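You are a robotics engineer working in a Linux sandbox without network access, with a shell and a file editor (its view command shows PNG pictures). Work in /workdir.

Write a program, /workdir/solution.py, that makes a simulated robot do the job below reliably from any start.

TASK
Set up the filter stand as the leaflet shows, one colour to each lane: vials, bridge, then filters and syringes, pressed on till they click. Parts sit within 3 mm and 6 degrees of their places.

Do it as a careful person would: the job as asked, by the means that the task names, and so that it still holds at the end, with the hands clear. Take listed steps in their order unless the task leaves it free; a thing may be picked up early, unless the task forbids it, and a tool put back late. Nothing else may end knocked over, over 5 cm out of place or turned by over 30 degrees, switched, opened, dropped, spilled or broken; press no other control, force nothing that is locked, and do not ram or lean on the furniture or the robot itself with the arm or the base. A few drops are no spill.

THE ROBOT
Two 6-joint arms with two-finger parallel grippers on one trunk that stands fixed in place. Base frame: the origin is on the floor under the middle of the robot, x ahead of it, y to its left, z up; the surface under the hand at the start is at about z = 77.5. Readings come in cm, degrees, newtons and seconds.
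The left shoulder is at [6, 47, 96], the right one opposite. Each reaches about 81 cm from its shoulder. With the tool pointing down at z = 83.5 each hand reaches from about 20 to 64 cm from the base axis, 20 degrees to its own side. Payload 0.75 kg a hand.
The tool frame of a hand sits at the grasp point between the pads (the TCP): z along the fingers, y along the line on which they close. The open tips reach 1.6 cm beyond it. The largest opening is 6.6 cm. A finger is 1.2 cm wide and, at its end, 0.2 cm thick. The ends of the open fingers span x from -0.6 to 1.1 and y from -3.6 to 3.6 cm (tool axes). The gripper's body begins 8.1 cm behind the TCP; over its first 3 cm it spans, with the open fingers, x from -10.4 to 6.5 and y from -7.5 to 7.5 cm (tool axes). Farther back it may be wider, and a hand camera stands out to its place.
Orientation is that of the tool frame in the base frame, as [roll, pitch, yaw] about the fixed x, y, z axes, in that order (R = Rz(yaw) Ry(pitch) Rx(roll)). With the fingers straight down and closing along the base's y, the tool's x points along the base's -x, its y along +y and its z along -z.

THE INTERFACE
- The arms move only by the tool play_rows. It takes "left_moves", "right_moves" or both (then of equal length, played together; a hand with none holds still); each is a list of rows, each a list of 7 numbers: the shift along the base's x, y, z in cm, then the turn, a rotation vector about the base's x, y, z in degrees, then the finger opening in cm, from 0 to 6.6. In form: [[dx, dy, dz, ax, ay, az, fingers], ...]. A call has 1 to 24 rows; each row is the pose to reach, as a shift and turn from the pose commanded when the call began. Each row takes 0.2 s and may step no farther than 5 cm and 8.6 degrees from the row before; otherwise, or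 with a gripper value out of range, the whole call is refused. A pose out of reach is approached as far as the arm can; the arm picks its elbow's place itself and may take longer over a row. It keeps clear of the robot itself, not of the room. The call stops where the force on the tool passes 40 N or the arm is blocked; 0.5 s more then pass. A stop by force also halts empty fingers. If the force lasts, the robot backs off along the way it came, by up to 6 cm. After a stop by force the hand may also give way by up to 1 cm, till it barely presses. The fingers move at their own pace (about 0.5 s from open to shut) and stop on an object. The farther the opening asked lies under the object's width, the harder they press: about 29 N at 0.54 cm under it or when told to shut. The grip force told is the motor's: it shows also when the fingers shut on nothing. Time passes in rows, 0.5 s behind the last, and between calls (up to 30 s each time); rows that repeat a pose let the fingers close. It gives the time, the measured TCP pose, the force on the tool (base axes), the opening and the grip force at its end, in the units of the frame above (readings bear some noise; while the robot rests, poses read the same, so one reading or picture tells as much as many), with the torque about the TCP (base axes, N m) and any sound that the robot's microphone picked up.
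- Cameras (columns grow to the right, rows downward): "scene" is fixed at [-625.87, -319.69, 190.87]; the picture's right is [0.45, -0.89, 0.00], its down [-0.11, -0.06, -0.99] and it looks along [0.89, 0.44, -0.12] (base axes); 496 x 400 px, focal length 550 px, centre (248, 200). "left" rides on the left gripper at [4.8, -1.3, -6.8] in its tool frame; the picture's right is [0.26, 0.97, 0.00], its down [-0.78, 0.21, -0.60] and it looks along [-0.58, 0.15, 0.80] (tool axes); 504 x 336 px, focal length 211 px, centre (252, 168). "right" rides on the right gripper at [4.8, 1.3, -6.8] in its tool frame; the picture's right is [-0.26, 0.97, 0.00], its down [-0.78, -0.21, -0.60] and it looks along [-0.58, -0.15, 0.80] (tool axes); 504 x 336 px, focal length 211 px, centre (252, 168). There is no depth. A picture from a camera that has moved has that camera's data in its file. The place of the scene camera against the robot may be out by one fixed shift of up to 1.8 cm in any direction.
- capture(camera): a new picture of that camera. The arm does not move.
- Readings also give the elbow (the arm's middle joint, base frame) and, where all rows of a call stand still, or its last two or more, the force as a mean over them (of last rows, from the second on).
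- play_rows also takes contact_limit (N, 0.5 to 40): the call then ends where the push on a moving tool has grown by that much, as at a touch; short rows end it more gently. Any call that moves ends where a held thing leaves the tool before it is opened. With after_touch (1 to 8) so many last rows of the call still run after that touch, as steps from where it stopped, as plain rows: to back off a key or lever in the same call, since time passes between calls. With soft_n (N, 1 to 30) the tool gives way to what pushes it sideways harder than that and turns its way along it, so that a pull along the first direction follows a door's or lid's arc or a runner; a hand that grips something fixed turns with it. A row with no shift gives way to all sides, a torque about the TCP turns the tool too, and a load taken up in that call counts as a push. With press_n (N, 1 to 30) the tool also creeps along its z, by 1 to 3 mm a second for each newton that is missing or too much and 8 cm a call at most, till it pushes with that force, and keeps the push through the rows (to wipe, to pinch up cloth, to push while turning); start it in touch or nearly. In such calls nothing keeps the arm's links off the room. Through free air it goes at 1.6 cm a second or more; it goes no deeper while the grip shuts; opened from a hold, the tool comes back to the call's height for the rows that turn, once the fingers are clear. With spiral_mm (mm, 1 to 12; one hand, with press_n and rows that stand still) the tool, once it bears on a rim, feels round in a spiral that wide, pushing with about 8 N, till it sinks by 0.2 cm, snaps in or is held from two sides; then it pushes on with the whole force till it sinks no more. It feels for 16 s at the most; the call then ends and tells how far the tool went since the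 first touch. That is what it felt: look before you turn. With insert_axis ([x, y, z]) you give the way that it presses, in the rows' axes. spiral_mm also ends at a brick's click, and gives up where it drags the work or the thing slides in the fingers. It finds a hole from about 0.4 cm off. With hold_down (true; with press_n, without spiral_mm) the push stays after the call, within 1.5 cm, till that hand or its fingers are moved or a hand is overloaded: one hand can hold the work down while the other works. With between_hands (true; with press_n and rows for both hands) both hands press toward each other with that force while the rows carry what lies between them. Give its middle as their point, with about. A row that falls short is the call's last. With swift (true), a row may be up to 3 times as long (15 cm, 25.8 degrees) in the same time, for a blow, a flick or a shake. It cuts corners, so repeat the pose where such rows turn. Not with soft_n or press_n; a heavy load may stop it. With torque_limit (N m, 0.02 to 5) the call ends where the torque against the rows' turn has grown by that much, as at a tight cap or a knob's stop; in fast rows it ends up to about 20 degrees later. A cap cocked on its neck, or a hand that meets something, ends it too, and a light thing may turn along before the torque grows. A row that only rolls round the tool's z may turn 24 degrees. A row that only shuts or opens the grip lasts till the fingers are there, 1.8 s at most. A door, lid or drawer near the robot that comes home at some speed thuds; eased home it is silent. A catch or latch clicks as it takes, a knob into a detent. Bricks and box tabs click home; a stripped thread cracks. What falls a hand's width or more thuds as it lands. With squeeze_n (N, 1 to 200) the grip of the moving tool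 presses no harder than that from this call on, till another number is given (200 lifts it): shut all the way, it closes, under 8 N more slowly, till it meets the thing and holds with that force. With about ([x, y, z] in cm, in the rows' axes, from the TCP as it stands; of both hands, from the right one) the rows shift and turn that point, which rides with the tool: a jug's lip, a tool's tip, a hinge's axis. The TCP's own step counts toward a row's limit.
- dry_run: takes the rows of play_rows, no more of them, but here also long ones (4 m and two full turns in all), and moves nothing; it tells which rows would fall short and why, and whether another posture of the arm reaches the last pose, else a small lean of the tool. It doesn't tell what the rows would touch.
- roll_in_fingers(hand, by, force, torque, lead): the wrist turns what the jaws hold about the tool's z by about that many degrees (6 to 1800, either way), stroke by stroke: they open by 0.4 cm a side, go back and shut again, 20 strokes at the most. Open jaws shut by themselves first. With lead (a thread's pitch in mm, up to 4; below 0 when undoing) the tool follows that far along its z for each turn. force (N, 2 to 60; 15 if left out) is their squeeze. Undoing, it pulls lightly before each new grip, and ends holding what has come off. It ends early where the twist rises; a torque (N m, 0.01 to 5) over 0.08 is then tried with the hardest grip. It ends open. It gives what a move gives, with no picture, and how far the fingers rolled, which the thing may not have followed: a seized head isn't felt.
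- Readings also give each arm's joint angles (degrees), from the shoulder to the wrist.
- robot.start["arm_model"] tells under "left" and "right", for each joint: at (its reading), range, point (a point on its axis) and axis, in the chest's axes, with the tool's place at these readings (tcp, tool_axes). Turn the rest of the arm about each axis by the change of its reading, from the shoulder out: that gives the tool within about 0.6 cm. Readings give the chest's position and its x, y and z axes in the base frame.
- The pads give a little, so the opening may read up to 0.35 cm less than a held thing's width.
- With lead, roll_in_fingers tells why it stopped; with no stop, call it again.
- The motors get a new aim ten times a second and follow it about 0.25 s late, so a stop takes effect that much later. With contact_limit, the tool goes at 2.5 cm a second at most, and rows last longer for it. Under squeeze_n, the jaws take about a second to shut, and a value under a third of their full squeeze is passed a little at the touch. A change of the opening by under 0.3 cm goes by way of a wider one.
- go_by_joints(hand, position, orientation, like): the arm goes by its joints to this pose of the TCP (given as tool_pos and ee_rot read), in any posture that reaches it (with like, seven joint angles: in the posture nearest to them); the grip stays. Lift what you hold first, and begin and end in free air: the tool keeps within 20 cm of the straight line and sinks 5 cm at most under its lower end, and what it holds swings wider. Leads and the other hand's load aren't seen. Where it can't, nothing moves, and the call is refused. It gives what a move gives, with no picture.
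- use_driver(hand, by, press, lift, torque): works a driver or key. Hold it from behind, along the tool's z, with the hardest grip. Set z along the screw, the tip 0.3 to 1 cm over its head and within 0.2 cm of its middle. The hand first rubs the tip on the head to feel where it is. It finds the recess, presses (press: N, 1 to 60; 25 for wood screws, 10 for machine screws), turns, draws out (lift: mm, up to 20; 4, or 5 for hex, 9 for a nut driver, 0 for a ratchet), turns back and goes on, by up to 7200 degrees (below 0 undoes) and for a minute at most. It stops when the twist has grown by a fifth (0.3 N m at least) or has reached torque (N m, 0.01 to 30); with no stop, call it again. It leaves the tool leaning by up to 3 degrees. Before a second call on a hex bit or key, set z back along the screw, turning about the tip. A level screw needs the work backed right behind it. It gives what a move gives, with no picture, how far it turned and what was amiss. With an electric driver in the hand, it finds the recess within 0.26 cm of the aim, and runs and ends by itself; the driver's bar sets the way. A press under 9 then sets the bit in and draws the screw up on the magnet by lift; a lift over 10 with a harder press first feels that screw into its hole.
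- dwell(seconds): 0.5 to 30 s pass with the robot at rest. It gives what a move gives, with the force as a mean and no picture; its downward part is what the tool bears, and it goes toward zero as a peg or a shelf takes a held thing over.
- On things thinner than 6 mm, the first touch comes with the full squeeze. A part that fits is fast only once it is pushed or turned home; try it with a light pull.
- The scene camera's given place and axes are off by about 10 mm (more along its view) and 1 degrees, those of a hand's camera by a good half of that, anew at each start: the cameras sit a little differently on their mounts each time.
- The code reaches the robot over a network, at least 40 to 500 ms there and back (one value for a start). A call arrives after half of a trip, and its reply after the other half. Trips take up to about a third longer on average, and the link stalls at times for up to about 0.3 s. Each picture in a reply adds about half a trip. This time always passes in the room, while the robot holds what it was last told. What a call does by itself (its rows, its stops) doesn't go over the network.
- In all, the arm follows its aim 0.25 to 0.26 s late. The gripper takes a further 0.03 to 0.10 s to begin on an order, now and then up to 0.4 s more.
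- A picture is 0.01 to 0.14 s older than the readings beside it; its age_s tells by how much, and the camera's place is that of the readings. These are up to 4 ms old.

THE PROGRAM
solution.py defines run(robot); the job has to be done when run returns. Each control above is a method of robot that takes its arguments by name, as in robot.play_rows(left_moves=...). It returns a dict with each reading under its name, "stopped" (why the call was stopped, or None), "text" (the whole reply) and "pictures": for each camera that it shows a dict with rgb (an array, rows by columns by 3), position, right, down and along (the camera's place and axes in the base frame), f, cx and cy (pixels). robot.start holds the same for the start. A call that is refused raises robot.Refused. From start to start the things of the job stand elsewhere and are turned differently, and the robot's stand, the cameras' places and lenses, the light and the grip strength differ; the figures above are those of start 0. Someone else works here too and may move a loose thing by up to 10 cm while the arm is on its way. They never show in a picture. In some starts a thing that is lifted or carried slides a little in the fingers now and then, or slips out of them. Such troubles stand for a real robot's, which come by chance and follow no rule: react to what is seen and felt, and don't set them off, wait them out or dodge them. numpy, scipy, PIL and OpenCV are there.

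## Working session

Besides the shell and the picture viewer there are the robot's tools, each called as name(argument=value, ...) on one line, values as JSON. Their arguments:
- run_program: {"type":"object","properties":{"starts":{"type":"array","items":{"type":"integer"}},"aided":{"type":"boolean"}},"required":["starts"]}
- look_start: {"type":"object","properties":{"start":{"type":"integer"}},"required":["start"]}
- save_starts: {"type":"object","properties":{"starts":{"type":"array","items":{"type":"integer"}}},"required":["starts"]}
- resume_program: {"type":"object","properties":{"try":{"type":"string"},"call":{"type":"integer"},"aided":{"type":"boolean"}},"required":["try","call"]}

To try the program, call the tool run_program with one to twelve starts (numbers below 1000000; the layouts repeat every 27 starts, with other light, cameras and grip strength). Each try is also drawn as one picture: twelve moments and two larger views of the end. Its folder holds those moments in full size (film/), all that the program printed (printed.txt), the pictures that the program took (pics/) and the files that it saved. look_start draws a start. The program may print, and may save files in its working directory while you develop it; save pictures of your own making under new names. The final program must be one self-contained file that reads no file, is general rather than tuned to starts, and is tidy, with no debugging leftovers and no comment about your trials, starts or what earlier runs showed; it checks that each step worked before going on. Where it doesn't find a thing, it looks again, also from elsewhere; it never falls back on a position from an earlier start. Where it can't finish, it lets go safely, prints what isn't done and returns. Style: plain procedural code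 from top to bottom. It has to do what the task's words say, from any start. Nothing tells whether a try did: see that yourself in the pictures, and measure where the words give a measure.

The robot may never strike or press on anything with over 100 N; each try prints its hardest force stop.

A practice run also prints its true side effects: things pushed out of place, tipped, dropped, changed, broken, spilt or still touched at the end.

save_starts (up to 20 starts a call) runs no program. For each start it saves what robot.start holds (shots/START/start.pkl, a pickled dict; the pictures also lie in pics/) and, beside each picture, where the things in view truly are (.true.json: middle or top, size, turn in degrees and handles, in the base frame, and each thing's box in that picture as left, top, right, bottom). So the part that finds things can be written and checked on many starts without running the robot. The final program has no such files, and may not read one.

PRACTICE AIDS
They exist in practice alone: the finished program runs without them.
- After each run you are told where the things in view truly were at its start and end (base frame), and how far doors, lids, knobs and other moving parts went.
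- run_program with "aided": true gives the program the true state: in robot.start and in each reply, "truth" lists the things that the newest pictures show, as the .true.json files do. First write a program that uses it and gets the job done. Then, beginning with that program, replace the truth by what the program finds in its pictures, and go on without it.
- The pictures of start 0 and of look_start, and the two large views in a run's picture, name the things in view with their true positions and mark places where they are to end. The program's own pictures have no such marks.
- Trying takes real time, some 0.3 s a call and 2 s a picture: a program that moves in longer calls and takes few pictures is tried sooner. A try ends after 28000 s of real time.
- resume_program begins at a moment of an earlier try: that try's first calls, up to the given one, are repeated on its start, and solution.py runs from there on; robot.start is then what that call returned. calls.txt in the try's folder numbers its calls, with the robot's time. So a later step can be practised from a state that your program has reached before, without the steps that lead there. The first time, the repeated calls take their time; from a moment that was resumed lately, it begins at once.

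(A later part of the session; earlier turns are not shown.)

```bash
cd /workdir && cat src/f_plan.py; cat dev/tail.py dev/x19.py dev/s.sh dev/nm.sh
```

```text
# ---------------------------------------------------------------- keeping clear of things

OTHER = {'left': 'right', 'right': 'left'}
LENS = np.array(list(itertools.product((-1, 1), repeat=3))) @ ry(-36).T + [5.3, 0, -7.85]
BODY = {h: [box(2.9, 7.5, -11.4, -8.1, -.2), hull(np.r_[LENS, [[2.6, 0, -8], [2.6, 0, -10]]] - [0, 1.4 * SIDE[h], 0]),
            box(4, 2.6, -13.6, -9, -7), box(3.8, 3.8, -23, -11)] for h in SIDE}
BODY_POINTS = {h: np.r_[cloud(BODY[h])[::4], BODY[h][1][3]] for h in SIDE}
LIMB = 5.0
PLINTH = box(21.5, 45, TABLE - 10, TABLE + 5)
MARGINS = np.array([5, 1, 5, 5, 5, 5])
HOME = (21, 31, 108, -40, 4)


def view_pose(h, view):
    x, y, z, az, tilt = view
    return np.array([x, y * SIDE[h], z], float), tool_rot(az * SIDE[h], tilt)


def placed_planes(planes, pose):
    normals = planes[:, :3] @ pose[1].T
    return np.c_[normals, planes[:, 3] - normals @ pose[0]]


def backed(pose, back, up, aside=0.0):
    """A jaw pose drawn back along the fingers, raised and shifted along the closing line."""
    return pose[0] + pose[1] @ [0, aside, -back] + up * UP, pose[1]


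def surroundings(h, skip=None, other=None):
    """What a hand has to keep clear of. The other hand is where it is, or at the pose and opening given."""
    things = [(where(name), THINGS[name]['kind']) for name in known() if root(name) != h and name != skip]
    pose, opening = other or (jaw(OTHER[h]), ARMS[OTHER[h]]['opening'])
    links = chain(OTHER[h], joints(OTHER[h], *pose))[2]
    limbs = np.concatenate([np.linspace(a, b, 12) for a, b in (links[1:3], links[2:4])])
    points = np.concatenate([placed(CLOUDS[kind], at) for at, kind in things]
                            + [placed(solid[3], pose) for solid in BODY[OTHER[h]] + fingers(opening, 9.6)] + [limbs])
    boxes = [placed_planes(solid[0], at) for at, kind in things for solid in SOLIDS[kind] if len(solid[0]) == 6]
    far = max(placed(CLOUDS[THINGS[name]['kind']], where(name))[:, 0].max() for name in known() if name != 'monitor')
    return dict(points=points, radii=np.r_[np.zeros(len(points) - len(limbs)), np.full(len(limbs), LIMB)],
                boxes=np.array(boxes + [PLINTH[0]]), far=max(far, 58), least=.12, costs={})


def outfit(opening, load=None):
    """The fingers, and the thing that they carry, as solids and points in the jaw frame."""
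    solids = fingers(opening, 9.6)
    planes, points = [solid[0] for solid in solids], [finger_corners(opening, s, back) for s in (-1, 1) for back in (0, 3, 6)]
    if load is not None:
        pose, kind = THINGS[load]['pose'], THINGS[load]['kind']
        planes += [placed_planes(solid[0], pose) for solid in SOLIDS[kind]]
        points += [placed(CLOUDS[kind][::3], pose)]
    return planes, np.concatenate(points)


def gaps(h, pose, worn, scene):
    """Room left beside the hand and under it (cm). Body and forearm count double, as they are less well known."""
    local = (scene['points'] - pose[0]) @ pose[1]
    near = abs(local + [0, 0, 3]).max(1) < 24
    local, radii = local[near], scene['radii'][near]
    beside = [((local @ planes[:, :3].T + planes[:, 3]).max(1) - radii).min(initial=9) for planes in [s[0] for s in BODY[h]] + worn[0]]
    elbow, wrist = chain(h, joints(h, *pose))[2][2:4]
    offsets, along = scene['points'] - elbow, wrist - elbow
    offsets = offsets - np.clip(offsets @ along / FORE ** 2, 0, 1)[:, None] * along
    limb = (np.sqrt((offsets ** 2).sum(1)) - scene['radii']).min() - LIMB
    P = placed(np.r_[worn[1], BODY_POINTS[h]], pose)
    under = np.minimum(P[:, 2] - TABLE, (scene['boxes'][..., :3] @ P.T + scene['boxes'][..., 3:]).max(1).min(0))
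    body = under[len(worn[1]):].min(), (scene['far'] + 3 + .3 * (P[:, 2] - TABLE) - P[:, 0]).min()
    return min((min(limb, *beside[:4], *body) - .3) / 2, *beside[4:]), under[:len(worn[1])].min()


def strain(h, pose):
    """How awkward the arm's posture is at a jaw pose; infinite where the pose is out of reach."""
    cal = ARMS[h]['cal']
    true = joints(h, pose[0] - cal[12:15], pose[1])
    q = true - cal[:6] - cal[6:12] * loads(h, true)
    if min(true[2], q[2]) < 20 or q[4] < 15 or (q < LIMITS[:, 0] + MARGINS).any() or (q > LIMITS[:, 1] - MARGINS).any():
        return np.inf
    excess = np.maximum(0, [(q[1] - 60) / 3, (48 - true[2]) / 10, (32 - q[4]) / 10, (q[4] - 105) / 10,
                            (abs(q[5]) - 140) / 15, (abs(q[3]) - 100) / 25])
    return float(excess @ excess + (q[3] / 70) ** 2)


# ---------------------------------------------------------------- choosing holds and ways

# z: height of the grip on the thing; depth: how far behind that the TCP stays; width: what the shut fingers read;
# wide and loose: openings to take it and to let go; up: rise while drawing back; lift: rise till it is free;
# laid: the tilts at which a fallen thing may be laid down again
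GRIPS = {
    'vial': dict(z=4.3, depth=.3, width=2.4, wide=4.8, loose=3.7, up=2, lift=3,
                 tilts=(35, 20, 46, 5, 55, 41, 28, 63), laid=(93,)),
    'bridge': dict(z=2.4, depth=.1, width=3.17, wide=5.2, loose=4.6, up=2, lift=4,
                   tilts=(20, 5, 28, -12, 38, -28, 46, -38), laid=(90,)),
    'filter': dict(z=2.0, depth=.6, width=3.16, wide=4.3, loose=4.1, up=2, lift=3,
                   tilts=(25, 36, 12, 45, 51, 57), laid=(35, 60, 141)),
    'syringe': dict(z=5.7, depth=.3, width=1.54, wide=3.6, loose=3.2, up=0, lift=5.5,
                    tilts=(50, 59, 42, 68, 79), laid=(87,)),
}
# Grips on a fallen thing, all but the first only for getting it out of a tight place: point, turn, depth, width, wide
FALLEN_GRIPS = {
    'vial': [([0, 0, 3.9], EYE, .75, 2.5, 4.6), ([0, 0, 1.6], EYE, .75, 2.6, 3.8), ([0, 0, 2.9], turn([90, 0, 0]), .75, 5.5, 6.6)],
    'bridge': [([x, 0, 3.57], rz(az), 1.0, .85, 2.8) for x in LANES[1:3] for az in (-90, 90)],
    'filter': [([0, 0, 1.45], EYE, .8, 3.16, 4.3), ([0, 0, 2.4], EYE, 1.2, .85, 2.2)],
    'syringe': [([0, 0, 5.9], EYE, 1.0, 1.54, 3.4), ([0, 0, 2.5], EYE, 1.0, 1.54, 2.7), ([0, 0, 10.5], EYE, 1.1, .9, 2.2)],
}
WORST, DETOUR = 50.0, 9.0
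FAILURES = []


def make_hold(cost, tilt, point, R, depth, width, wide):
    """A way to hold a thing: the cost of fitting it so, the jaws' pose in its frame, and the openings."""
    R = R @ tool_rot(0, tilt)
    return dict(cost=cost, pose=(point - R @ [.25, 0, depth], R), width=width, wide=wide)


def upright_hold(kind, tilt, cost=0.0, x=0.0, az=0.0):
    grip = GRIPS[kind]
    return make_hold(cost, tilt, [x, 0, grip['z'] + .07 * max(0, tilt - 63)], rz(az), grip['depth'], grip['width'], grip['wide'])


def roomy(kind, holds):
    """Those holds in which the thing doesn't touch the hand's body, the best first."""
    def room(hold):
        points = placed(CLOUDS[kind], invert(hold['pose']))
        return min((points @ solid[0][:, :3].T + solid[0][:, 3]).max(1).min() for h in SIDE for solid in BODY[h])
    return sorted((hold for hold in holds if room(hold) > .6), key=lambda hold: hold['cost'])


def upright_holds(kind):
    tilts = list(enumerate(GRIPS[kind]['tilts']))
    if kind != 'bridge':
        return [upright_hold(kind, tilt, .4 * k + max(0, tilt - 60) / 4) for k, tilt in tilts]
    return roomy(kind, [upright_hold(kind, tilt, .3 * k + (x / 3.2) ** 2, x, az) for k, tilt in tilts
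                        for x in (0, -3, 3, -6, 6, -9.3, 9.3) for az in (0, 180)])


def fallen_holds(kind):
    least, most = min(GRIPS[kind]['tilts']), max(GRIPS[kind]['tilts'])
    return roomy(kind, [make_hold(np.inf if k or kind == 'bridge' else 2 + abs(tilt - np.clip(tilt, least, most)) / 4, tilt, *grip)
                        for k, grip in enumerate(FALLEN_GRIPS[kind]) for tilt in range(-175, 180, 10)])


HOLDS = {kind: upright_holds(kind) for kind in GRIPS}
ALL_HOLDS = {kind: HOLDS[kind] + fallen_holds(kind) for kind in GRIPS}
# The freedom in taking or seating a thing, with its cost: round parts may be turned, the bridge may lean a little
TWISTS = {kind: [(0, rz(angle)) for angle in range(-180, 180, 8)] for kind in GRIPS}
TWISTS['bridge'] = [(1.5 * abs(angle), turn([angle, 0, 0])) for angle in (0, -1.5, 1.5, -3, 3)]


def applied(pose, twist, hold):
    return compose((pose[0], pose[1] @ twist), hold)


def best_twist(h, kind, pose, hold, opening, scene):
    """The cheapest way to come with a hold to a thing at this pose, grip or let go there, and leave: cost, twist."""
    key = kind, opening, np.r_[pose[0], pose[1].ravel(), hold[0], hold[1].ravel()].tobytes()
    if key not in scene['costs']:
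        grip, options, best = GRIPS[kind], [], (np.inf, None)
        stops = (0, .5), (0, grip['lift']), (4, grip['up']), (2, grip['up'] / 2)
        for cost, twist in TWISTS[kind]:
            jaws = applied(pose, twist, hold)
            if abs(jaws[1][2, 1]) < .25 and jaws[1][2, 2] < .3 and strain(h, backed(jaws, *stops[0])) < WORST:
                poses = [backed(jaws, *stop) for stop in stops]
                options.append((cost + 100 * jaws[1][2, 1] ** 2 + max(strain(h, at) for at in poses[:3]), twist, poses))
        worn = outfit(opening) if options else None
        for cost, twist, poses in sorted(options, key=lambda option: option[0]):
            least, total = np.full(2, 9.0), cost
            for at in poses:
                if total < best[0]:
                    least = np.minimum(least, gaps(h, at, worn, scene))
                    total = cost + 8 * (np.maximum(0, [1.3, .45] - least) ** 2).sum() if least.min() > scene['least'] else np.inf
            if total < best[0]:
                best = total, twist
        scene['costs'][key] = best
    return scene['costs'][key]


def plan_carry(name, start, goal, scenes, limit):
    """The best way to carry a thing from one pose to another: cost, hand, twist for taking it, number of the hold."""
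    kind, best = THINGS[name]['kind'], (limit, None, None, None)
    for (k, hold), h in itertools.product(enumerate(HOLDS[kind]), ARMS):
        cost = hold['cost'] + 4 * FAILURES.count((name, h, k))
        cost += best_twist(h, kind, goal, hold['pose'], GRIPS[kind]['loose'], scenes[h])[0] if cost < best[0] else np.inf
        if cost < best[0]:
            here, twist = best_twist(h, kind, start, hold['pose'], hold['wide'], scenes[h])
            if cost + here < best[0]:
                best = cost + here, h, twist, k
    return best


def seat(name):
    """Where a part belongs: what it sits on, its pose on that, and how far under the mouth that lies."""
    kind, colour = THINGS[name]['kind'], THINGS[name]['colour']
    if kind == 'bridge':
        return 'stand', (7.1 * UP, EYE), 3.0
    if kind == 'syringe':
        return COLOURS[colour] + ' filter', (2.13 * UP, EYE), .67
    if kind == 'filter':
        return 'bridge', (np.array([LANES[colour], 0, 2.85]), EYE), .75
    return 'stand', (np.array([LANES[colour], 0, .65]), EYE), 1.25


def seat_pose(place):
    return compose(where(place[0]), place[1])


def bare_spots(name, tilt=0):
    """Poses at which a part would rest on bare table at this tilt, the handiest first."""
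    kind = THINGS[name]['kind']
    taken, middle, spots = clutter(name), (where(name)[0] + where('stand')[0])[:2] / 2, []
    for spot in np.argwhere(np.ones_like(BARE[::4, ::4])) * 4 + BARE_CORNER:
        for yaw in range(0, 360, 30) if tilt or kind == 'bridge' else [0]:
            pose = lying(kind, spot, yaw, tilt, MIDDLES[kind][0])
            points = placed(CLOUDS[kind][::3], pose)[:, :2]
            cells = (points - BARE_CORNER).round().astype(int)
            if (cells >= 0).all() and (cells < BARE.shape).all() and BARE[tuple(cells.T)].all():
                room = taken.query(points)[0].min()
                if room > 2.5:
                    spots.append((norm(spot - middle) + 40 / room, pose))
    return [pose for _, pose in sorted(spots, key=lambda spot: spot[0])]


def spare_seats(name):
    """Where a part may wait for another hand or hold: an empty hole of its block, or bare table."""
    kind = THINGS[name]['kind']
    if kind + ' block' not in THINGS:
        return [(None, pose, 0.0) for pose in bare_spots(name)]
    places = [(kind + ' block', (np.array([x, 0, REST[kind]]), EYE), 1.0 if kind == 'filter' else 3.0) for x in SLOTS]
    return [place for place in places if place[0] in known()
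            and all(norm(where(other)[0] - seat_pose(place)[0]) > 2 for other in known([kind]) if other != name)]


def plan_route(name):
    """The next carry on a part's best route to its seat: the route's cost, hand, twist, hold, and the seat to go to."""
    kind, start, goal = THINGS[name]['kind'], where(name), seat_pose(seat(name))
    scenes = {h: surroundings(h, name, (view_pose(OTHER[h], HOME), 6.6)) for h in ARMS}
    best = *plan_carry(name, start, goal, scenes, WORST), seat(name)
    if best[0] > DETOUR + 5 and plan_carry(name, start, start, scenes, 2 * WORST)[1] and plan_carry(name, goal, goal, scenes, 2 * WORST)[1]:
        tried = 0
        for place in spare_seats(name):
            second = plan_carry(name, seat_pose(place), goal, scenes, best[0] - DETOUR)
            first = plan_carry(name, start, seat_pose(place), scenes, best[0] - DETOUR - second[0])
            if first[1] and second[1]:
                best = DETOUR + first[0] + second[0], *first[1:], place
            tried += best[1] is not None
            if tried > (60 if kind == 'bridge' else 6):
                break
    return best


def plan_righting(name):
    """As plan_route, for a fallen part. Its route may also lead over handier ways of lying on the table."""
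    kind, holds = THINGS[name]['kind'], ALL_HOLDS[THINGS[name]['kind']]
    scenes = {h: surroundings(h, name, (view_pose(OTHER[h], HOME), 6.6)) for h in ARMS}
    first = {}
    for (k, hold), h in itertools.product(enumerate(holds), ARMS):
        cost, twist = best_twist(h, kind, where(name), hold['pose'], hold['wide'], dict(scenes[h], least=-.1, costs={}))
        first[h, k] = cost + 4 * FAILURES.count((name, h, k)) + 6 * np.isinf(hold['cost']), twist
    moves = [(h, k) for rank, (h, k) in enumerate(sorted(first, key=lambda move: first[move][0]))
             if rank < 20 or holds[k]['cost'] < np.inf or kind == 'bridge']
    places = [seat(name)] + spare_seats(name)[:36 if kind == 'bridge' else 4]
    places += [(None, pose, 0.0) for tilt in GRIPS[kind]['laid'] for pose in bare_spots(name, tilt)[:48]]
    costs = np.array([[best_twist(h, kind, pose, holds[k]['pose'], holds[k]['wide'], scenes[h])[0] for h, k in moves]
                      for pose in map(seat_pose, places)])
    costs[0] += [holds[k]['cost'] for h, k in moves]
    onward = np.r_[0, np.full(len(places) - 1, np.inf)]
    for _ in range(3):
        onward[1:] = DETOUR + (costs[1:] + (costs + onward[:, None]).min(0)).min(1)
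    total = costs + onward[:, None] + [first[move][0] for move in moves]
    i, j = np.unravel_index(total.argmin(), total.shape)
    return total[i, j], moves[j][0] if total[i, j] < np.inf else None, first[moves[j]][1], moves[j][1], places[i]


def best_order(names):
    """An order of fitting these parts in which none stands in the way of another."""
    queue, seen = [(0.0, [])], set()
    while len(queue[0][1]) < len(names):
        cost, order = heapq.heappop(queue)
        if frozenset(order) not in seen:
            seen.add(frozenset(order))
            real = {name: THINGS[name] for name in order}
            THINGS.update({name: dict(THINGS[name], on=seat(name)[0], pose=seat(name)[1]) for name in order})
            for name in set(names) - set(order):
                heapq.heappush(queue, (cost + plan_route(name)[0] - 5, order + [name]))
            THINGS.update(real)
    return queue[0][1]


def room_along(h, stops, worn, scene, ends):
    """By how much a way through these joint readings keeps the room wanted, and the least room on it."""
    path = [q for a, b in zip(stops, stops[1:]) for q in between(h, a, b, 2.5, 8)]
    poses = [true_pose(h, q, ARMS[h]['cal']) for q in stops[:1] + path]
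    run = np.cumsum([max(norm(gap[:3]), norm(gap[3:]) / 6) for gap in map(pose_gap, poses, poses[1:])])
    room = np.array([min(gaps(h, pose, worn, scene)) for pose in poses[1:]])
    wanted = np.minimum(2, np.minimum(.7 * ends[0] + .12 * (run - 4).clip(0), .7 * ends[1] + .12 * (run[-1] - run - 4).clip(0)))
    return (room - wanted).min(), room.min() - min(.2, *ends)


def find_way(h, goal):
    """Joint readings at which to stop on a clear way to the goal: lifted by the shoulder, or by way of home."""
    arm = ARMS[h]
    worn, scene = outfit(max(arm['opening'], arm['grip']), carried(h)), surroundings(h)
    start, home = arm['q'], aim(h, *view_pose(h, HOME), arm['cal'])
    ends = [min(gaps(h, true_pose(h, q, arm['cal']), worn, scene)) for q in (start, goal)]

    def lifted(q, rise):
        reach = norm((chain(h, q)[0] - shoulder(h))[:2])
        return [q - [0, min(35, np.degrees(rise / reach)), 0, 0, 0, 0]] if rise else []
    best = -np.inf, None
    rises = sorted(((a, b) for a in (0, 5, 11, 19) for b in (0, 5, 11, 19)), key=sum)
    for middle in ([], [home]):
        for a, b in rises:
            stops = [start] + lifted(start, a) + middle + lifted(goal, b) + [goal]
            margin, room = room_along(h, stops, worn, scene, ends)
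            if margin >= 0:
                return stops
            if room >= 0 and margin > best[0]:
                best = margin, stops
    return best[1] if ends[1] > 0 else None


def carried(h):
    return next((name for name in known() if THINGS[name]['on'] == h), None)


def travel(h, pose):
    arm = ARMS[h]
    if not arm['exact']:
        synchronise(h)
    stops = find_way(h, aim(h, *pose, arm['cal'])) if np.isfinite(strain(h, pose)) else None
    return stops is not None and follow(h, eased(h, stops))


def eased(h, stops):
    path = []
    for a, b in zip(stops, stops[1:]):
        n = 1 + int(np.ceil(1.3 * len(between(h, a, b, 4.5, 8))))
        t = np.arange(1, n + 1) / n
        path += [a + (b - a) * v for v in t - .11 * np.sin(2 * np.pi * t)]
    return path


# ---- dev only
import pickle, time, traceback, copy
np.set_printoptions(precision=2, suppress=True, linewidth=200)
LOG, TRACE = [], []
def say(*a): TRACE.append('%3d %s' % (len(LOG) - 1, ' '.join(str(v) for v in a)))
class Spy:
    def __init__(s, r): s.r = r; s.start = r.start; s.Refused = r.Refused; LOG.append(('start', {}, dict(r.start)))
    def __getattr__(s, name):
        def f(**kw):
            if len(LOG) > 1500: raise RuntimeError('too many calls')
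            try: r = getattr(s.r, name)(**kw)
            except s.r.Refused as e: say('REFUSED', name, e); raise
            LOG.append((name, kw, dict(r)))
            if name != 'capture':
                old = {h: dict(a) for h, a in ARMS.items()}; n0 = len(SOUNDS); note(r); del SOUNDS[n0:]
                LOG[-1][2]['state'] = {n: where(n) for n in known() if root(n) in ARMS}
                for h in ARMS: ARMS[h].update(old[h])
            if r.get('stopped') or r.get('heard') or 'out of reach' in r['text']: say('   !!', name, r.get('stopped'), r.get('heard'), 'REACH' * ('out of reach' in r['text']))
            return r
        return f
def _traced(fname):
    g = globals()[fname]
    def f(*a, **k):
        t = time.process_time(); say(' ' * _traced.d + fname, *[v for v in a if isinstance(v, (str, float, int))]); _traced.d += 1
        try: r = g(*a, **k)
        finally: _traced.d -= 1
        n = len(TRACE)
        if fname in ('look', 'survey'):
            LOG[-1][2]['belief'] = copy.deepcopy(({n: (t['on'], t['pose']) for n, t in THINGS.items()}, {h: {k: v for k, v in a.items() if k != 'picture'} for h, a in ARMS.items()}, COV.copy(), BARE.copy()))
        out = ''.join(sorted(''.join(w[0] for w in n.split()) + ' ' for n in r)) if isinstance(r, set) else ' '.join(''.join(w[0] for w in n.split()) + '!' * (not v) for n, v in r.items() if v is not None) if isinstance(r, dict) else '' if fname == 'survey' else [v for v in r if isinstance(v, (str, float, int))] if isinstance(r, tuple) else r
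        if TRACE[-1].split()[1] == fname and '->' not in TRACE[-1]: TRACE[-1] += ' -> %s' % (out,)
        else: say(' ' * _traced.d + fname, '->', out)
        return r
    globals()[fname] = f
_traced.d = 0
for _f in 'survey look take fit_part deliver lower set_down snap_in put_away search press_again lay_down'.split():
    if _f in globals() and _f != 'put': _traced(_f)
_travel = travel
def travel(h, pose):
    r = _travel(h, pose)
    if not r: say('   travel FAILED', h, pose[0])
    return r
_take = take
def take(h, name, twist, hold):
    g = applied(where(name), twist, hold['pose']); say('  plan', h, name, 'at', where(name)[0], 'tilt %.0f az %.0f' % (np.degrees(np.arccos(-g[1][2, 2])), bearing(np.cross(g[1][:, 1], UP))))
    return _take(h, name, twist, hold)
_put = put
def put(name, on, pose, sigma):
    if on is None and 'belief' in str([k for r in LOG[:30] for k in r[2]]): say('   put', name, pose[0], 'was', where(name)[0] if THINGS[name]['pose'] is not None else None)
    _put(name, on, pose, sigma)
_run = run
def run(robot):
    try: _run(Spy(robot))
    except Exception: traceback.print_exc(); TRACE.append(traceback.format_exc())
    finally:
        pickle.dump(LOG, open('log.pkl', 'wb')); open('trace.txt', 'w').write('\n'.join(TRACE) + '\n')
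        print('calls', len(LOG), 'cpu %.0f' % time.process_time(), 'heard', [r.get('heard') for n, k, r in LOG if r.get('heard')])


# ---- dev only: lets chosen parts go in mid-carry
DROP = {}
_travel0 = travel
def travel(h, pose):
    if 'rng' not in DROP and 'stand' in known():
        rng = DROP['rng'] = np.random.default_rng(int(abs(where('stand')[0][0]) * 1000))
        DROP['names'] = [COLOURS[rng.integers(4)] + ' ' + kind for kind in DROP_KINDS if kind != 'bridge'] + ['bridge'] * ('bridge' in DROP_KINDS)
    name = carried(h)
    if name in DROP.get('names', []):
        DROP['names'].remove(name)
        stops = find_way(h, aim(h, *pose, ARMS[h]['cal']))
        if stops:
            path = eased(h, stops); n = max(1, int(len(path) * DROP['rng'].uniform(.05, .9)))
            follow(h, path[:n]); say('DROP', name, where(name)[0])
            ARMS[h]['grip'] = ARMS[h]['opening'] + 1.0; inch(h, np.zeros(6), 4); set_grip(h, 0)
            ARMS[h].update(command=ARMS[h]['q'].copy(), lead=np.zeros(6), exact=False)
            return False
    return _travel0(h, pose)
#!/bin/bash
grep -v "plan_route\|best_order" /workdir/runs/*$1/trace.txt | awk -v a=$2 -v b=$3 '$1>=a && $1<=b' | grep -v "deliver -> None" | sed 's/  */ /g; s/look right/lr/; s/look left/ll/' | cut -c1-150| tr '\n' '|'; echo
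#!/bin/bash
for d in /workdir/runs/$1*; do echo -n "${d##*start}: "; grep -E "> False|FAILED|put_away|search |press_again|lay_down|pop|thud|stopped|REACH|REFUSED|Traceback" $d/trace.txt | grep -v "snap_in -> False\|set_down -> False\|-> None" | sed 's/  */ /g; s/!! play_rows None//' | cut -c1-60 | head -${2:-14} | tr '\n' '|'; echo; done
```

```bash
cd /workdir && (cat src/*.py; echo "DROP_KINDS = ('bridge',)"; cat dev/x19.py dev/tail.py) > solution.py && python3 -c "compile(open('solution.py').read(),'s','exec')"
```

```text
(no output)
```

run_program(starts=[173,175,240,242,217,162,166,170], aided=true)

```text
start 173: the program ran to its end; ended at 387 s after 197 calls; force stops 0; side effects: none; picture: runs/042_start173/film.png
truly, at the start (base frame, cm): filter stand middle [55.3, -6.9, 82.5], turned -10.0 degrees; port bridge middle [31.9, -11.6, 79.3], turned 71.0 degrees; collecting vial middle [50.8, 7.7, 80.3], turned -132.0 degrees; collecting vial middle [61.2, 29.7, 80.3], turned -40.0 degrees; collecting vial middle [36.3, 18.7, 80.3], turned 20.0 degrees; collecting vial middle [45.2, 10.7, 80.3], turned -150.0 degrees; disc filter middle [46.0, -27.1, 79.9], turned -89.0 degrees; sample syringe middle [60.3, -38.2, 84.4], turned -110.0 degrees; disc filter middle [46.2, -37.5, 79.9], turned -89.0 degrees; sample syringe middle [62.0, -33.3, 84.4], turned -110.0 degrees; disc filter middle [45.9, -21.9, 79.9], turned -89.0 degrees; sample syringe middle [65.5, -23.5, 84.4], turned -110.0 degrees; disc filter middle [46.1, -32.3, 79.9], turned -89.0 degrees; sample syringe middle [63.8, -28.4, 84.4], turned -110.0 degrees; filter block middle [46.0, -29.7, 78.5], turned -89.0 degrees; vial tray middle [49.0, 27.0, 78.1],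 turned -90.0 degrees
truly, at the end (base frame, cm): filter stand middle [55.3, -6.9, 82.5], turned -10.0 degrees; port bridge middle [49.9, -11.1, 82.8], turned 40.0 degrees; collecting vial middle [47.9, -5.6, 81.0], turned -36.0 degrees; collecting vial middle [52.8, -6.4, 81.1], turned -23.0 degrees; collecting vial middle [58.0, -6.5, 81.3], turned 9.0 degrees; collecting vial middle [62.6, -8.3, 81.0], turned 178.0 degrees; disc filter middle [46.0, -27.2, 79.9], turned -89.0 degrees; disc filter middle [46.2, -37.6, 79.9], turned -90.0 degrees; sample syringe middle [62.0, -33.3, 84.4], turned -110.0 degrees; disc filter middle [46.1, -22.0, 79.9], turned -90.0 degrees; sample syringe middle [65.5, -23.5, 84.4], turned -110.0 degrees; disc filter middle [46.1, -32.4, 79.9], turned -89.0 degrees; sample syringe middle [63.8, -28.4, 84.4], turned -110.0 degrees; filter block middle [46.1, -29.8, 78.5], turned -90.0 degrees; vial tray middle [49.0, 27.0, 78.1], turned -90.0 degrees
Not fitted: bridge, red filter, yellow filter, green filter, blue filter, red syringe, yellow syringe, green syringe, blue syringe
calls 198 cpu 251 heard []

start 175: the program ran to its end; ended at 725 s after 436 calls; force stops 0; side effects: none; picture: runs/042_start175/film.png
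truly, at the start (base frame, cm): filter stand middle [51.4, 1.8, 82.5], turned 97.0 degrees; port bridge middle [38.2, -12.5, 79.3], turned 79.0 degrees; collecting vial middle [39.7, 12.9, 80.3], turned -41.0 degrees; collecting vial middle [49.6, 31.4, 80.3], turned 148.0 degrees; collecting vial middle [54.8, 18.6, 80.3], turned 82.0 degrees; collecting vial middle [63.2, 33.4, 80.7], turned 64.0 degrees; disc filter middle [49.1, -24.6, 79.9], turned -95.0 degrees; sample syringe middle [61.1, -31.5, 84.4], turned -120.0 degrees; disc filter middle [48.3, -34.9, 79.9], turned -95.0 degrees; sample syringe middle [63.8, -27.0, 84.4], turned -120.0 degrees; disc filter middle [49.6, -19.4, 79.9], turned -95.0 degrees; sample syringe middle [69.0, -18.0, 84.4], turned -120.0 degrees; disc filter middle [48.7, -29.8, 79.9], turned -95.0 degrees; sample syringe middle [66.4, -22.5, 84.4], turned -120.0 degrees; filter block middle [48.9, -27.2, 78.5], turned -95.0 degrees; syringe block middle [65.1, -24.8, 79.9], turned -120.0 degrees
truly, at the end (base frame, cm): filter stand middle [51.4, 1.8, 82.5], turned 97.0 degrees; port bridge middle [51.4, 1.8, 86.4], turned 97.0 degrees; collecting vial middle [52.4, -5.7, 81.0], turned -5.0 degrees; collecting vial middle [51.8, -0.7, 81.0], turned -116.0 degrees; collecting vial middle [51.1, 4.2, 81.0], turned 62.0 degrees; disc filter middle [52.3, -5.7, 88.9], turned 6.0 degrees; sample syringe middle [52.3, -5.7, 95.7], turned -91.0 degrees; disc filter middle [51.7, -0.7, 88.9], turned 22.0 degrees; sample syringe middle [51.7, -0.7, 95.7], turned -87.0 degrees; disc filter middle [51.1, 4.3, 88.9], turned -162.0 degrees; sample syringe middle [51.1, 4.3, 95.7], turned -84.0 degrees; disc filter middle [50.5,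 9.2, 88.9], turned 7.0 degrees; sample syringe middle [50.5, 9.2, 95.7], turned -58.0 degrees; filter block middle [48.8, -27.3, 78.5], turned -95.0 degrees
The filter stand is set up.
calls 437 cpu 63 heard ['snap', 'snap', 'snap', 'snap', 'snap', 'snap', 'snap', 'snap']

start 240: the program ran to its end; ended at 758 s after 469 calls; force stops 0; side effects: none; picture: runs/042_start240/film.png
truly, at the start (base frame, cm): filter stand middle [58.9, 21.8, 82.5], turned 87.0 degrees; port bridge middle [41.4, 20.1, 79.3], turned 92.0 degrees; collecting vial middle [30.9, 45.0, 80.3], turned 35.0 degrees; collecting vial middle [33.5, 28.9, 80.3], turned -86.0 degrees; disc filter middle [46.3, -8.3, 79.9], turned -117.0 degrees; sample syringe middle [63.2, -19.2, 84.4], turned -72.0 degrees; disc filter middle [41.6, -17.6, 79.9], turned -117.0 degrees; sample syringe middle [61.5, -14.3, 84.4], turned -72.0 degrees; disc filter middle [48.6, -3.7, 79.9], turned -117.0 degrees; sample syringe middle [58.3, -4.4, 84.4], turned -72.0 degrees; disc filter middle [44.0, -13.0, 79.9], turned -117.0 degrees; sample syringe middle [59.9, -9.3, 84.4], turned -72.0 degrees; filter block middle [45.1, -10.6, 78.5], turned -117.0 degrees; syringe block middle [60.7, -11.8, 79.9], turned -72.0 degrees
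truly, at the end (base frame, cm): filter stand middle [58.9, 21.8, 82.5], turned 87.0 degrees; port bridge middle [58.9, 21.9, 86.4], turned 87.0 degrees; collecting vial middle [59.0, 24.4, 81.0], turned -86.0 degrees; collecting vial middle [59.3, 29.3, 81.0], turned 110.0 degrees; disc filter middle [58.6, 14.4, 88.9], turned -82.0 degrees; sample syringe middle [58.6, 14.4, 95.7], turned 4.0 degrees; disc filter middle [58.8, 19.4, 88.9], turned -118.0 degrees; sample syringe middle [58.8, 19.4, 95.7], turned 0.0 degrees; disc filter middle [59.0, 24.4, 88.9], turned -50.0 degrees; sample syringe middle [59.0, 24.4, 95.7], turned 3.0 degrees; disc filter middle [59.3, 29.4, 88.9], turned 15.0 degrees; sample syringe middle [59.3, 29.4, 95.7], turned -119.0 degrees; monitor middle [54.4, -46.6, 95.5], turned -102.0 degrees; filter block middle [45.1, -10.6, 78.5], turned -117.0 degrees; vial tray middle [49.0, 47.0, 78.1], turned -90.0 degrees
The filter stand is set up.
calls 470 cpu 58 heard ['snap', 'snap', 'snap', 'snap', 'snap', 'snap', 'snap', 'snap']

start 242: the program ran to its end; ended at 1005 s after 559 calls; force stops 0; side effects: none; picture: runs/042_start242/film.png
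truly, at the start (base frame, cm): filter stand middle [59.0, 16.2, 82.5], turned 170.0 degrees; port bridge middle [37.8, 27.1, 79.3], turned -98.0 degrees; collecting vial middle [28.5, 42.5, 80.3], turned 147.0 degrees; collecting vial middle [48.4, 30.7, 80.3], turned -61.0 degrees; collecting vial middle [30.8, 54.6, 80.3], turned 10.0 degrees; disc filter middle [44.5, -3.3, 79.9], turned -96.0 degrees; sample syringe middle [53.3, -13.3, 84.4], turned -91.0 degrees; disc filter middle [43.5, -13.6, 79.9], turned -96.0 degrees; sample syringe middle [53.3, -8.1, 84.4], turned -91.0 degrees; disc filter middle [45.1, 1.9, 79.9], turned -96.0 degrees; sample syringe middle [53.5, 2.3, 84.4], turned -91.0 degrees; disc filter middle [44.0, -8.4, 79.9], turned -96.0 degrees; sample syringe middle [53.4, -2.9, 84.4], turned -91.0 degrees; filter block middle [44.3, -5.8, 78.5], turned -96.0 degrees; syringe block middle [53.4, -5.5, 79.9], turned -91.0 degrees; monitor middle [49.4, -41.6, 95.5], turned -102.0 degrees
truly, at the end (base frame, cm): filter stand middle [59.0, 16.2, 82.5], turned 170.0 degrees; port bridge middle [59.1, 16.2, 86.4], turned 170.0 degrees; collecting vial middle [66.4, 14.9, 81.0], turned 56.0 degrees; collecting vial middle [61.4, 15.8, 81.0], turned -82.0 degrees; disc filter middle [66.5, 14.9, 88.9], turned -83.0 degrees; sample syringe middle [66.5, 14.9, 95.7], turned -137.0 degrees; disc filter middle [61.5, 15.8, 88.9], turned -12.0 degrees; sample syringe middle [53.3, 2.4, 84.4], turned -48.0 degrees; disc filter middle [56.6, 16.7, 88.9], turned -61.0 degrees; sample syringe middle [56.6, 16.7, 95.7], turned -101.0 degrees; sample syringe middle [51.7, 17.5, 95.7], turned -24.0 degrees; monitor middle [49.4, -41.6, 95.5],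 turned -102.0 degrees; vial tray middle [44.0, 52.0, 78.1], turned -90.0 degrees; filter block middle [44.2, -5.8, 78.5], turned -96.0 degrees
Not fitted: yellow syringe
calls 560 cpu 131 heard ['thud', 'snap', 'snap', 'snap', 'snap', 'snap', 'snap', 'snap']

start 217: the program ran to its end; ended at 816 s after 471 calls; force stops 0; side effects: none; picture: runs/042_start217/film.png
truly, at the start (base frame, cm): filter stand middle [52.9, -1.4, 82.5], turned -89.0 degrees; port bridge middle [40.9, -3.4, 79.3], turned 91.0 degrees; collecting vial middle [65.3, -8.8, 80.3], turned 138.0 degrees; collecting vial middle [37.9, 39.5, 80.3], turned 170.0 degrees; collecting vial middle [63.8, 10.1, 80.3], turned -159.0 degrees; collecting vial middle [34.5, 2.4, 80.3], turned 142.0 degrees; disc filter middle [42.2, -28.1, 79.9], turned -109.0 degrees; sample syringe middle [53.7, -37.3, 84.4], turned -117.0 degrees; disc filter middle [38.9, -37.9, 79.9], turned -109.0 degrees; sample syringe middle [56.1, -32.6, 84.4], turned -117.0 degrees; disc filter middle [43.8, -23.2, 79.9], turned -109.0 degrees; sample syringe middle [60.8, -23.4, 84.4], turned -117.0 degrees; disc filter middle [40.5, -33.0, 79.9], turned -109.0 degrees; sample syringe middle [58.5, -28.0, 84.4], turned -117.0 degrees; filter block middle [41.4, -30.6, 78.5], turned -109.0 degrees; syringe block middle [57.3, -30.3, 79.9], turned -117.0 degrees
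truly, at the end (base frame, cm): filter stand middle [52.9, -1.4, 82.5], turned -89.0 degrees; port bridge middle [53.0, -1.4, 86.4], turned -89.0 degrees; collecting vial middle [52.8, 6.1, 81.0], turned 149.0 degrees; collecting vial middle [52.9, 1.1, 81.0], turned 8.0 degrees; collecting vial middle [53.0, -3.9, 81.0], turned -115.0 degrees; collecting vial middle [53.1, -8.9, 81.0], turned -176.0 degrees; disc filter middle [52.8, 6.1, 88.9], turned 0.0 degrees; sample syringe middle [52.8, 6.1, 95.7], turned -55.0 degrees; disc filter middle [52.9, 1.1, 88.9], turned 23.0 degrees; sample syringe middle [52.9, 1.1, 95.7], turned -65.0 degrees; disc filter middle [53.0, -3.9, 88.9], turned 7.0 degrees; sample syringe middle [53.0, -3.9, 95.7], turned -169.0 degrees; disc filter middle [53.1, -8.9, 88.9], turned -17.0 degrees; sample syringe middle [53.1, -8.9, 95.7], turned -121.0 degrees; filter block middle [41.4, -30.6, 78.5], turned -109.0 degrees; vial tray middle [49.0, 27.0, 78.1], turned -90.0 degrees
The filter stand is set up.
calls 472 cpu 70 heard ['snap', 'snap', 'snap', 'snap', 'snap', 'snap', 'snap', 'snap']

start 162: the program ran to its end; ended at 399 s after 199 calls; force stops 0; side effects: none; picture: runs/042_start162/film.png
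truly, at the start (base frame, cm): filter stand middle [59.4, 15.6, 82.5], turned 9.0 degrees; port bridge middle [27.5, 21.3, 79.3], turned 100.0 degrees; collecting vial middle [28.6, 42.9, 80.3], turned 114.0 degrees; collecting vial middle [36.0, 28.6, 80.3], turned -139.0 degrees; collecting vial middle [50.9, 30.3, 80.3], turned -89.0 degrees; collecting vial middle [31.6, 52.0, 80.3], turned -123.0 degrees; sample syringe middle [51.0, -6.5, 84.4], turned -112.0 degrees; monitor middle [49.4, -41.6, 95.5], turned -102.0 degrees; filter block middle [33.6, -7.1, 78.5], turned -69.0 degrees; syringe block middle [50.0, -8.9, 79.9], turned -112.0 degrees; vial tray middle [44.0, 52.0, 78.1], turned -90.0 degrees
truly, at the end (base frame, cm): filter stand middle [59.4, 15.6, 82.5], turned 9.0 degrees; port bridge middle [55.9, 30.3, 79.2], turned -16.0 degrees; collecting vial middle [52.1, 14.4, 81.0], turned -103.0 degrees; collecting vial middle [56.9, 15.2, 81.0], turned 50.0 degrees; collecting vial middle [61.8, 16.0, 81.0], turned 13.0 degrees; collecting vial middle [66.9, 16.7, 81.0], turned -37.0 degrees; disc filter middle [32.7, -4.7, 79.9], turned -69.0 degrees; sample syringe middle [47.1, -16.1, 84.4], turned -112.0 degrees; disc filter middle [36.3, -14.4, 79.9], turned -69.0 degrees; sample syringe middle [49.1, -11.3, 84.4], turned -112.0 degrees; sample syringe middle [52.9, -1.6, 84.4], turned -112.0 degrees; disc filter middle [34.5, -9.5, 79.9], turned -69.0 degrees; sample syringe middle [51.0, -6.5, 84.4], turned -112.0 degrees; monitor middle [49.4, -41.6, 95.5], turned -102.0 degrees; filter block middle [33.6, -7.1, 78.5], turned -69.0 degrees; vial tray middle [44.0, 52.0, 78.1], turned -90.0 degrees
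Not fitted: bridge, red filter, yellow filter, green filter, blue filter, red syringe, yellow syringe, green syringe, blue syringe
calls 200 cpu 63 heard []

start 166: the program ran to its end; ended at 838 s after 489 calls; force stops 0; side effects: none; picture: runs/042_start166/film.png
truly, at the start (base frame, cm): filter stand middle [51.0, 7.9, 82.5], turned 101.0 degrees; port bridge middle [37.7, -0.4, 79.3], turned 92.0 degrees; collecting vial middle [69.6, 35.4, 80.3], turned -106.0 degrees; monitor middle [59.4, -61.6, 95.5], turned -102.0 degrees; vial tray middle [54.0, 32.0, 78.1], turned -90.0 degrees
truly, at the end (base frame, cm): filter stand middle [51.0, 7.9, 82.5], turned 101.0 degrees; port bridge middle [51.0, 7.9, 86.4], turned 101.0 degrees; collecting vial middle [52.4, 0.6, 81.0], turned 43.0 degrees; disc filter middle [52.4, 0.6, 88.9], turned 10.0 degrees; sample syringe middle [52.4, 0.6, 95.7], turned 50.0 degrees; sample syringe middle [51.5, 5.5, 95.7], turned 41.0 degrees; sample syringe middle [50.5, 10.4, 95.7], turned 18.0 degrees; sample syringe middle [49.6, 15.3, 95.7], turned -31.0 degrees; filter block middle [45.9, -26.2, 78.5], turned -79.0 degrees; vial tray middle [54.0, 32.0, 78.1], turned -90.0 degrees
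The filter stand is set up.
calls 490 cpu 88 heard ['snap', 'snap', 'snap', 'snap', 'snap', 'snap', 'snap', 'snap']

start 170: the program ran to its end; ended at 878 s after 510 calls; force stops 0; side effects: none; picture: runs/042_start170/film.png
truly, at the start (base frame, cm): filter stand middle [50.7, -8.7, 82.5], turned -94.0 degrees; port bridge middle [28.9, -12.5, 79.3], turned 108.0 degrees; collecting vial middle [34.1, 11.0, 80.3], turned -168.0 degrees; collecting vial middle [27.1, 6.0, 80.3], turned 54.0 degrees; collecting vial middle [59.7, 10.2, 80.3], turned 177.0 degrees; disc filter middle [42.4, -38.5, 79.9], turned -101.0 degrees; sample syringe middle [61.3, -47.6, 84.4], turned -74.0 degrees; disc filter middle [40.4, -48.7, 79.9], turned -101.0 degrees; sample syringe middle [59.8, -42.6, 84.4], turned -74.0 degrees; disc filter middle [43.5, -33.4, 79.9], turned -101.0 degrees; sample syringe middle [56.9, -32.6, 84.4], turned -74.0 degrees; disc filter middle [41.4, -43.6, 79.9], turned -101.0 degrees; sample syringe middle [58.4, -37.6, 84.4], turned -74.0 degrees; filter block middle [41.9, -41.1, 78.5], turned -101.0 degrees; vial tray middle [44.0, 17.0, 78.1], turned -90.0 degrees; syringe block middle [59.1, -40.1, 79.9], turned -74.0 degrees
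truly, at the end (base frame, cm): filter stand middle [50.7, -8.7, 82.5], turned -94.0 degrees; port bridge middle [50.6, -8.8, 86.4], turned -94.0 degrees; collecting vial middle [51.2, -1.3, 81.0], turned 173.0 degrees; collecting vial middle [50.8, -6.3, 81.0], turned 35.0 degrees; collecting vial middle [50.5, -11.2, 81.0], turned 137.0 degrees; collecting vial middle [50.1, -16.2, 81.0], turned 48.0 degrees; disc filter middle [51.2, -1.3, 88.9], turned 176.0 degrees; sample syringe middle [51.2, -1.3, 95.7], turned 8.0 degrees; disc filter middle [50.8, -6.3, 88.9], turned 15.0 degrees; sample syringe middle [50.8, -6.3, 95.7], turned -21.0 degrees; disc filter middle [50.5, -11.3, 88.9], turned 2.0 degrees; sample syringe middle [50.5, -11.3, 95.7], turned 27.0 degrees; disc filter middle [50.1, -16.3, 88.9], turned -17.0 degrees; sample syringe middle [50.1, -16.3, 95.7], turned 123.0 degrees; filter block middle [42.0, -41.1, 78.5], turned -101.0 degrees; vial tray middle [44.0, 17.0, 78.1], turned -90.0 degrees
The filter stand is set up.
calls 511 cpu 121 heard ['snap', 'snap', 'snap', 'snap', 'snap', 'snap', 'snap', 'snap']
```

```bash
cd /workdir; dev/nm.sh 042 20; grep -h DROP runs/042*/trace.txt
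```

```text
162: 140 travel FAILED left [58.48 18.82 92.2 ]|143 fit_part -> False|143 put_away left bridge|145 search bridge|160 search -> True|171 take -> False|184 take -> False|193 take -> False|197 take -> False|
166: 150 travel FAILED left [57.1 12.59 92.61]|153 fit_part -> False|153 put_away left bridge|155 search bridge|193 search -> True|349 lower right blue syringe 1.27 -> False|389 lower right green syringe 1.27 -> False|
170: 167 fit_part right bridge -> False|167 put_away right bridge|169 search bridge|185 search -> True|198 travel FAILED right [ 52.78 -14.39 92.18]|202 fit_part -> False|202 put_away right bridge|204 search bridge|233 search -> True|
173: 141 travel FAILED right [ 51.55 -13.49 92.41]|144 fit_part -> False|144 put_away right bridge|146 search bridge|196 search -> True|
175: 159 travel FAILED left [48.18 4.58 92.26]|162 fit_part -> False|162 put_away left bridge|164 search bridge|192 search -> True|
217: 148 travel FAILED right [ 30. -15.79 83.79]|148 fit_part -> False|148 put_away right bridge|150 search bridge|166 search -> True|176 fit_part left bridge -> False|176 put_away left bridge|178 search bridge|192 search -> True|
240: 138 travel FAILED left [52.04 25.15 94.82]|141 fit_part -> False|141 put_away left bridge|143 search bridge|157 search -> True|420 lower right red syringe 0.35 -> False|
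242: 150  thud |151 travel FAILED left [53.88 7.79 95.06]|154 fit_part -> False|154 put_away left bridge|156 search bridge|170 search -> True|350 take -> False|364 fit_part -> False|364 put_away right red syringe|370 fit_part -> False|376 fit_part -> False|376 lay_down right red syringe|376 travel FAILED right [42. 8. 86.34]|376 travel FAILED right [34. 12. 86.34]|376 travel FAILED right [38. 12. 86.34]|376 travel FAILED right [38. 8. 86.34]|376 travel FAILED right [34. 8. 86.34]|376 travel FAILED right [34. 16. 86.34]|376 travel FAILED right [38. 16. 86.34]|376 travel FAILED right [58. 28. 86.34]|
138 DROP bridge [58.25 18.38 94.33]
148 DROP bridge [37.55  0.29 81.25]
196 DROP bridge [37.28 -7.45 98.82]
139 DROP bridge [ 47.83 -10.63  91.33]
157 DROP bridge [ 38.98 -11.54  81.16]
146 DROP bridge [40.57 -3.86 81.  ]
136 DROP bridge [43.52 20.7  82.7 ]
149 DROP bridge [51.77  9.72 95.12]
```

```bash
cd /workdir && grep -n "yellow syringe" runs/042_start242/trace.txt | head -40; cat dev/an.py; cat dev/a3.py
```

```text
266:409 deliver yellow syringe
267:409   plan right yellow syringe at [ 55.14 -11.07  78.32] tilt 50 az -28
268:409  take right yellow syringe
269:411   look right yellow syringe -> ys sb
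270:413   look right yellow syringe -> ys sb
272:418  fit_part right yellow syringe
274:421   look right yellow syringe -> s b rv yv rf yf ys sb
275:422   set_down right yellow syringe 3.0
276:422    lower right yellow syringe 0.35 -> True
279:432  look right yellow syringe -> s b rv yv gv! yf gf ys sb
281:433 deliver yellow syringe
282:435   plan left yellow syringe at [55.78 -0.79 78.3 ] tilt 68 az -6
283:435  take left yellow syringe
284:437   look left yellow syringe -> s b rv rf yf ys!
285:439   look left yellow syringe -> s b rv yv rf yf gf ys!
286:441   look left yellow syringe -> s b rv! rf! yf ys! sb!
287:442   search yellow syringe
288:444    look right yellow syringe -> fb!
289:446    look right yellow syringe -> fb! sb
290:448    look right yellow syringe -> bf! rs fb! sb
291:450    look right yellow syringe -> s b rv yv gv bv! rf yf gf! bf! rs ys! gs bs! fb! sb
292:452    look right yellow syringe -> s b rv yv gv bv! yf gf bf! bs! fb! sb
293:454    look right yellow syringe -> ys fb! sb
297:455 deliver yellow syringe
298:456   plan left yellow syringe at [55.88 -0.73 78.31] tilt 60 az -4
299:456  take left yellow syringe
300:457   look left yellow syringe -> s b rv yv rf yf ys!
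301:459   look left yellow syringe -> s b rv yv gv rf yf gf ys!
302:461   look left yellow syringe -> s b rv yv rf yf gf ys! sb!
303:462   search yellow syringe
304:464    look right yellow syringe -> fb!
305:466    look right yellow syringe -> fb! sb
306:468    look right yellow syringe -> bf! rs fb! sb
307:470    look right yellow syringe -> s b rv yv gv bv! rf yf gf bf! rs ys gs bs! fb! sb
335:508 deliver yellow syringe
336:508   plan left yellow syringe at [55.84 -0.82 78.33] tilt 69 az -4
337:508  take left yellow syringe
338:511   look left yellow syringe -> s b rv rf! yf ys!
339:513   look left yellow syringe -> s b rv yv rf yf gf ys!
340:515   look left yellow syringe -> s b rv yv gv rf yf gf bf ys! sb!
exec(open('/workdir/dev/lib.py').read())
def restore(L,i):
    begin(L[0][2])
    for j in range(i,-1,-1):
        if 'belief' in L[j][2]:
            T,A,C=L[j][2]['belief'][:3]
            for n,(on,pose) in T.items(): THINGS[n].update(on=on,pose=pose)
            for h in A: ARMS[h].update(pickle.loads(pickle.dumps(A[h])))
            COV[:]=C; return j
def tr(r,name):
    k=THINGS[name]['kind']; p=r['state'][name][0] if name in r.get('state',{}) else where(name)[0]
    c=[x for x in r.get('truth',[]) if TN.get(x['name'])==k]
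    return min(c,key=lambda x:norm(p-np.r_[x['centre'][:2],x['foot_top_z'][0]])) if c else None
if __name__=='__main__' and len(sys.argv)>2 and sys.argv[0].endswith('an.py'):
    L=loadlog(sys.argv[1])
    for span_ in sys.argv[2:]:
      a,b=map(int,span_.split('-')); lastq={}
      for i in range(a,b+1):
        n,kw,r=L[i]; restore(L,i)
        if n=='capture': print(i,'capture'); continue
        h='left' if 'left_moves' in kw or kw.get('hand')=='left' else 'right'
        q=joints(h,*read_pose(r,h)); s='%d %s %2d dq %s F %s op %.2f'%(i,h[0],len(kw.get(h+'_moves',[])),q-lastq.get(h,q),np.round(r[h+'_wrist_force']),r[h+'_opening']); lastq[h]=q
        for name,p in r['state'].items():
            if THINGS[seat(name)[0]]['pose'] is None: continue
            g=seat_pose(seat(name)); s+=' | est %s tilt %.1f'%(p[0]-g[0],np.degrees(np.arccos(min(1,p[1][2,2]))))
            x=tr(r,name); st=[y for y in r.get('truth',[]) if y['name']=='filter stand']; st=st or [y for y in alltruth(L[:i]) if y['name']=='filter stand'][-1:]
            if x and st:
                c=THINGS[name]['colour']; gx=np.array(st[0]['centre'][:2])+rz(bearing(where('stand')[1][:,0]))[:2,0]*(LANES[c] if c is not None else 0)
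                z0={'vial':.65,'bridge':7.1,'filter':9.95,'syringe':12.08}[THINGS[name]['kind']]+TABLE
                s+=' true %s t%s'%(np.r_[x['centre'][:2]-gx,x['foot_top_z'][0]-z0],x['tilt'])
        print(s.replace('[ ','[').replace('  ',' ').replace('  ',' '),r.get('heard') or '')
def commands(L):
    cmd={h:read_pose(L[0][2],h) for h in ARMS}; out={}
    for i,(n,kw,r) in enumerate(L):
        if n=='go_by_joints': cmd[kw['hand']]=(np.array(kw['position']),Rot.from_euler('xyz',kw['orientation'],degrees=True).as_matrix())
        if n=='play_rows':
            for h in ARMS:
                if h+'_moves' in kw:
                    w=np.array(kw[h+'_moves'][-1]); cmd[h]=(cmd[h][0]+w[:3],turn(w[3:6])@cmd[h][1]); out[i]=(h,joints(h,*cmd[h]),joints(h,*read_pose(r,h)),len(kw[h+'_moves']))
    return out
def scatter(x,y,c=None,label='',xl=None,yl=None,w=400,hh=300):
    im=np.full((hh,w,3),255,np.uint8); xl=xl or (min(x),max(x)); yl=yl or (min(y),max(y))
    X=lambda a,b:(int(35+(a-xl[0])/(xl[1]-xl[0])*(w-45)),int(hh-20-(b-yl[0])/(yl[1]-yl[0])*(hh-40)))
    for lim,ax in((xl,0),(yl,1)):
        st=min([s for s in(.01,.02,.05,.1,.2,.5,1,2,5,10,20,50) if (lim[1]-lim[0])/s<9])
        for v in np.arange(np.ceil(lim[0]/st)*st,lim[1],st):
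            a,b=(X(v,yl[0]),X(v,yl[1])) if ax==0 else (X(xl[0],v),X(xl[1],v)); cv2.line(im,a,b,(150,)*3 if abs(v)<1e-9 else (225,)*3); cv2.putText(im,'%g'%round(v,3),(a[0]-10,a[1]+14) if ax==0 else (2,a[1]+4),0,.35,(0,0,0))
    c=np.zeros(len(x)) if c is None else np.array(c,float); C=cv2.applyColorMap((255*(c-c.min())/(np.ptp(c)+1e-9)).astype(np.uint8),cv2.COLORMAP_JET)[:,0]
    for a,b,k in zip(x,y,C): cv2.circle(im,X(a,b),2,k.tolist(),-1)
    cv2.putText(im,label,(40,14),0,.45,(0,0,0)); return im
exec(open('/workdir/dev/an.py').read())
ims=[];lab=[]
for spec in sys.argv[3:]:
  run,calls=spec.split(':'); L=loadlog(run)
  for i in map(int,calls.split(',')):
    while L[i][0]!='capture': i+=1
    restore(L,i); h=L[i][1]['camera']; pic=picture(h,L[i][2]['pictures'][h]); ARMS[h]['q']=pic['q']
    ims.append(overlay(pic,2 if float(sys.argv[2])>1 else 1)); lab.append(run.split('start')[-1]+':'+str(i))
mont(ims,'/workdir/view/a.png',int(sys.argv[1]),float(sys.argv[2])/(2 if float(sys.argv[2])>1 else 1),lab)
```

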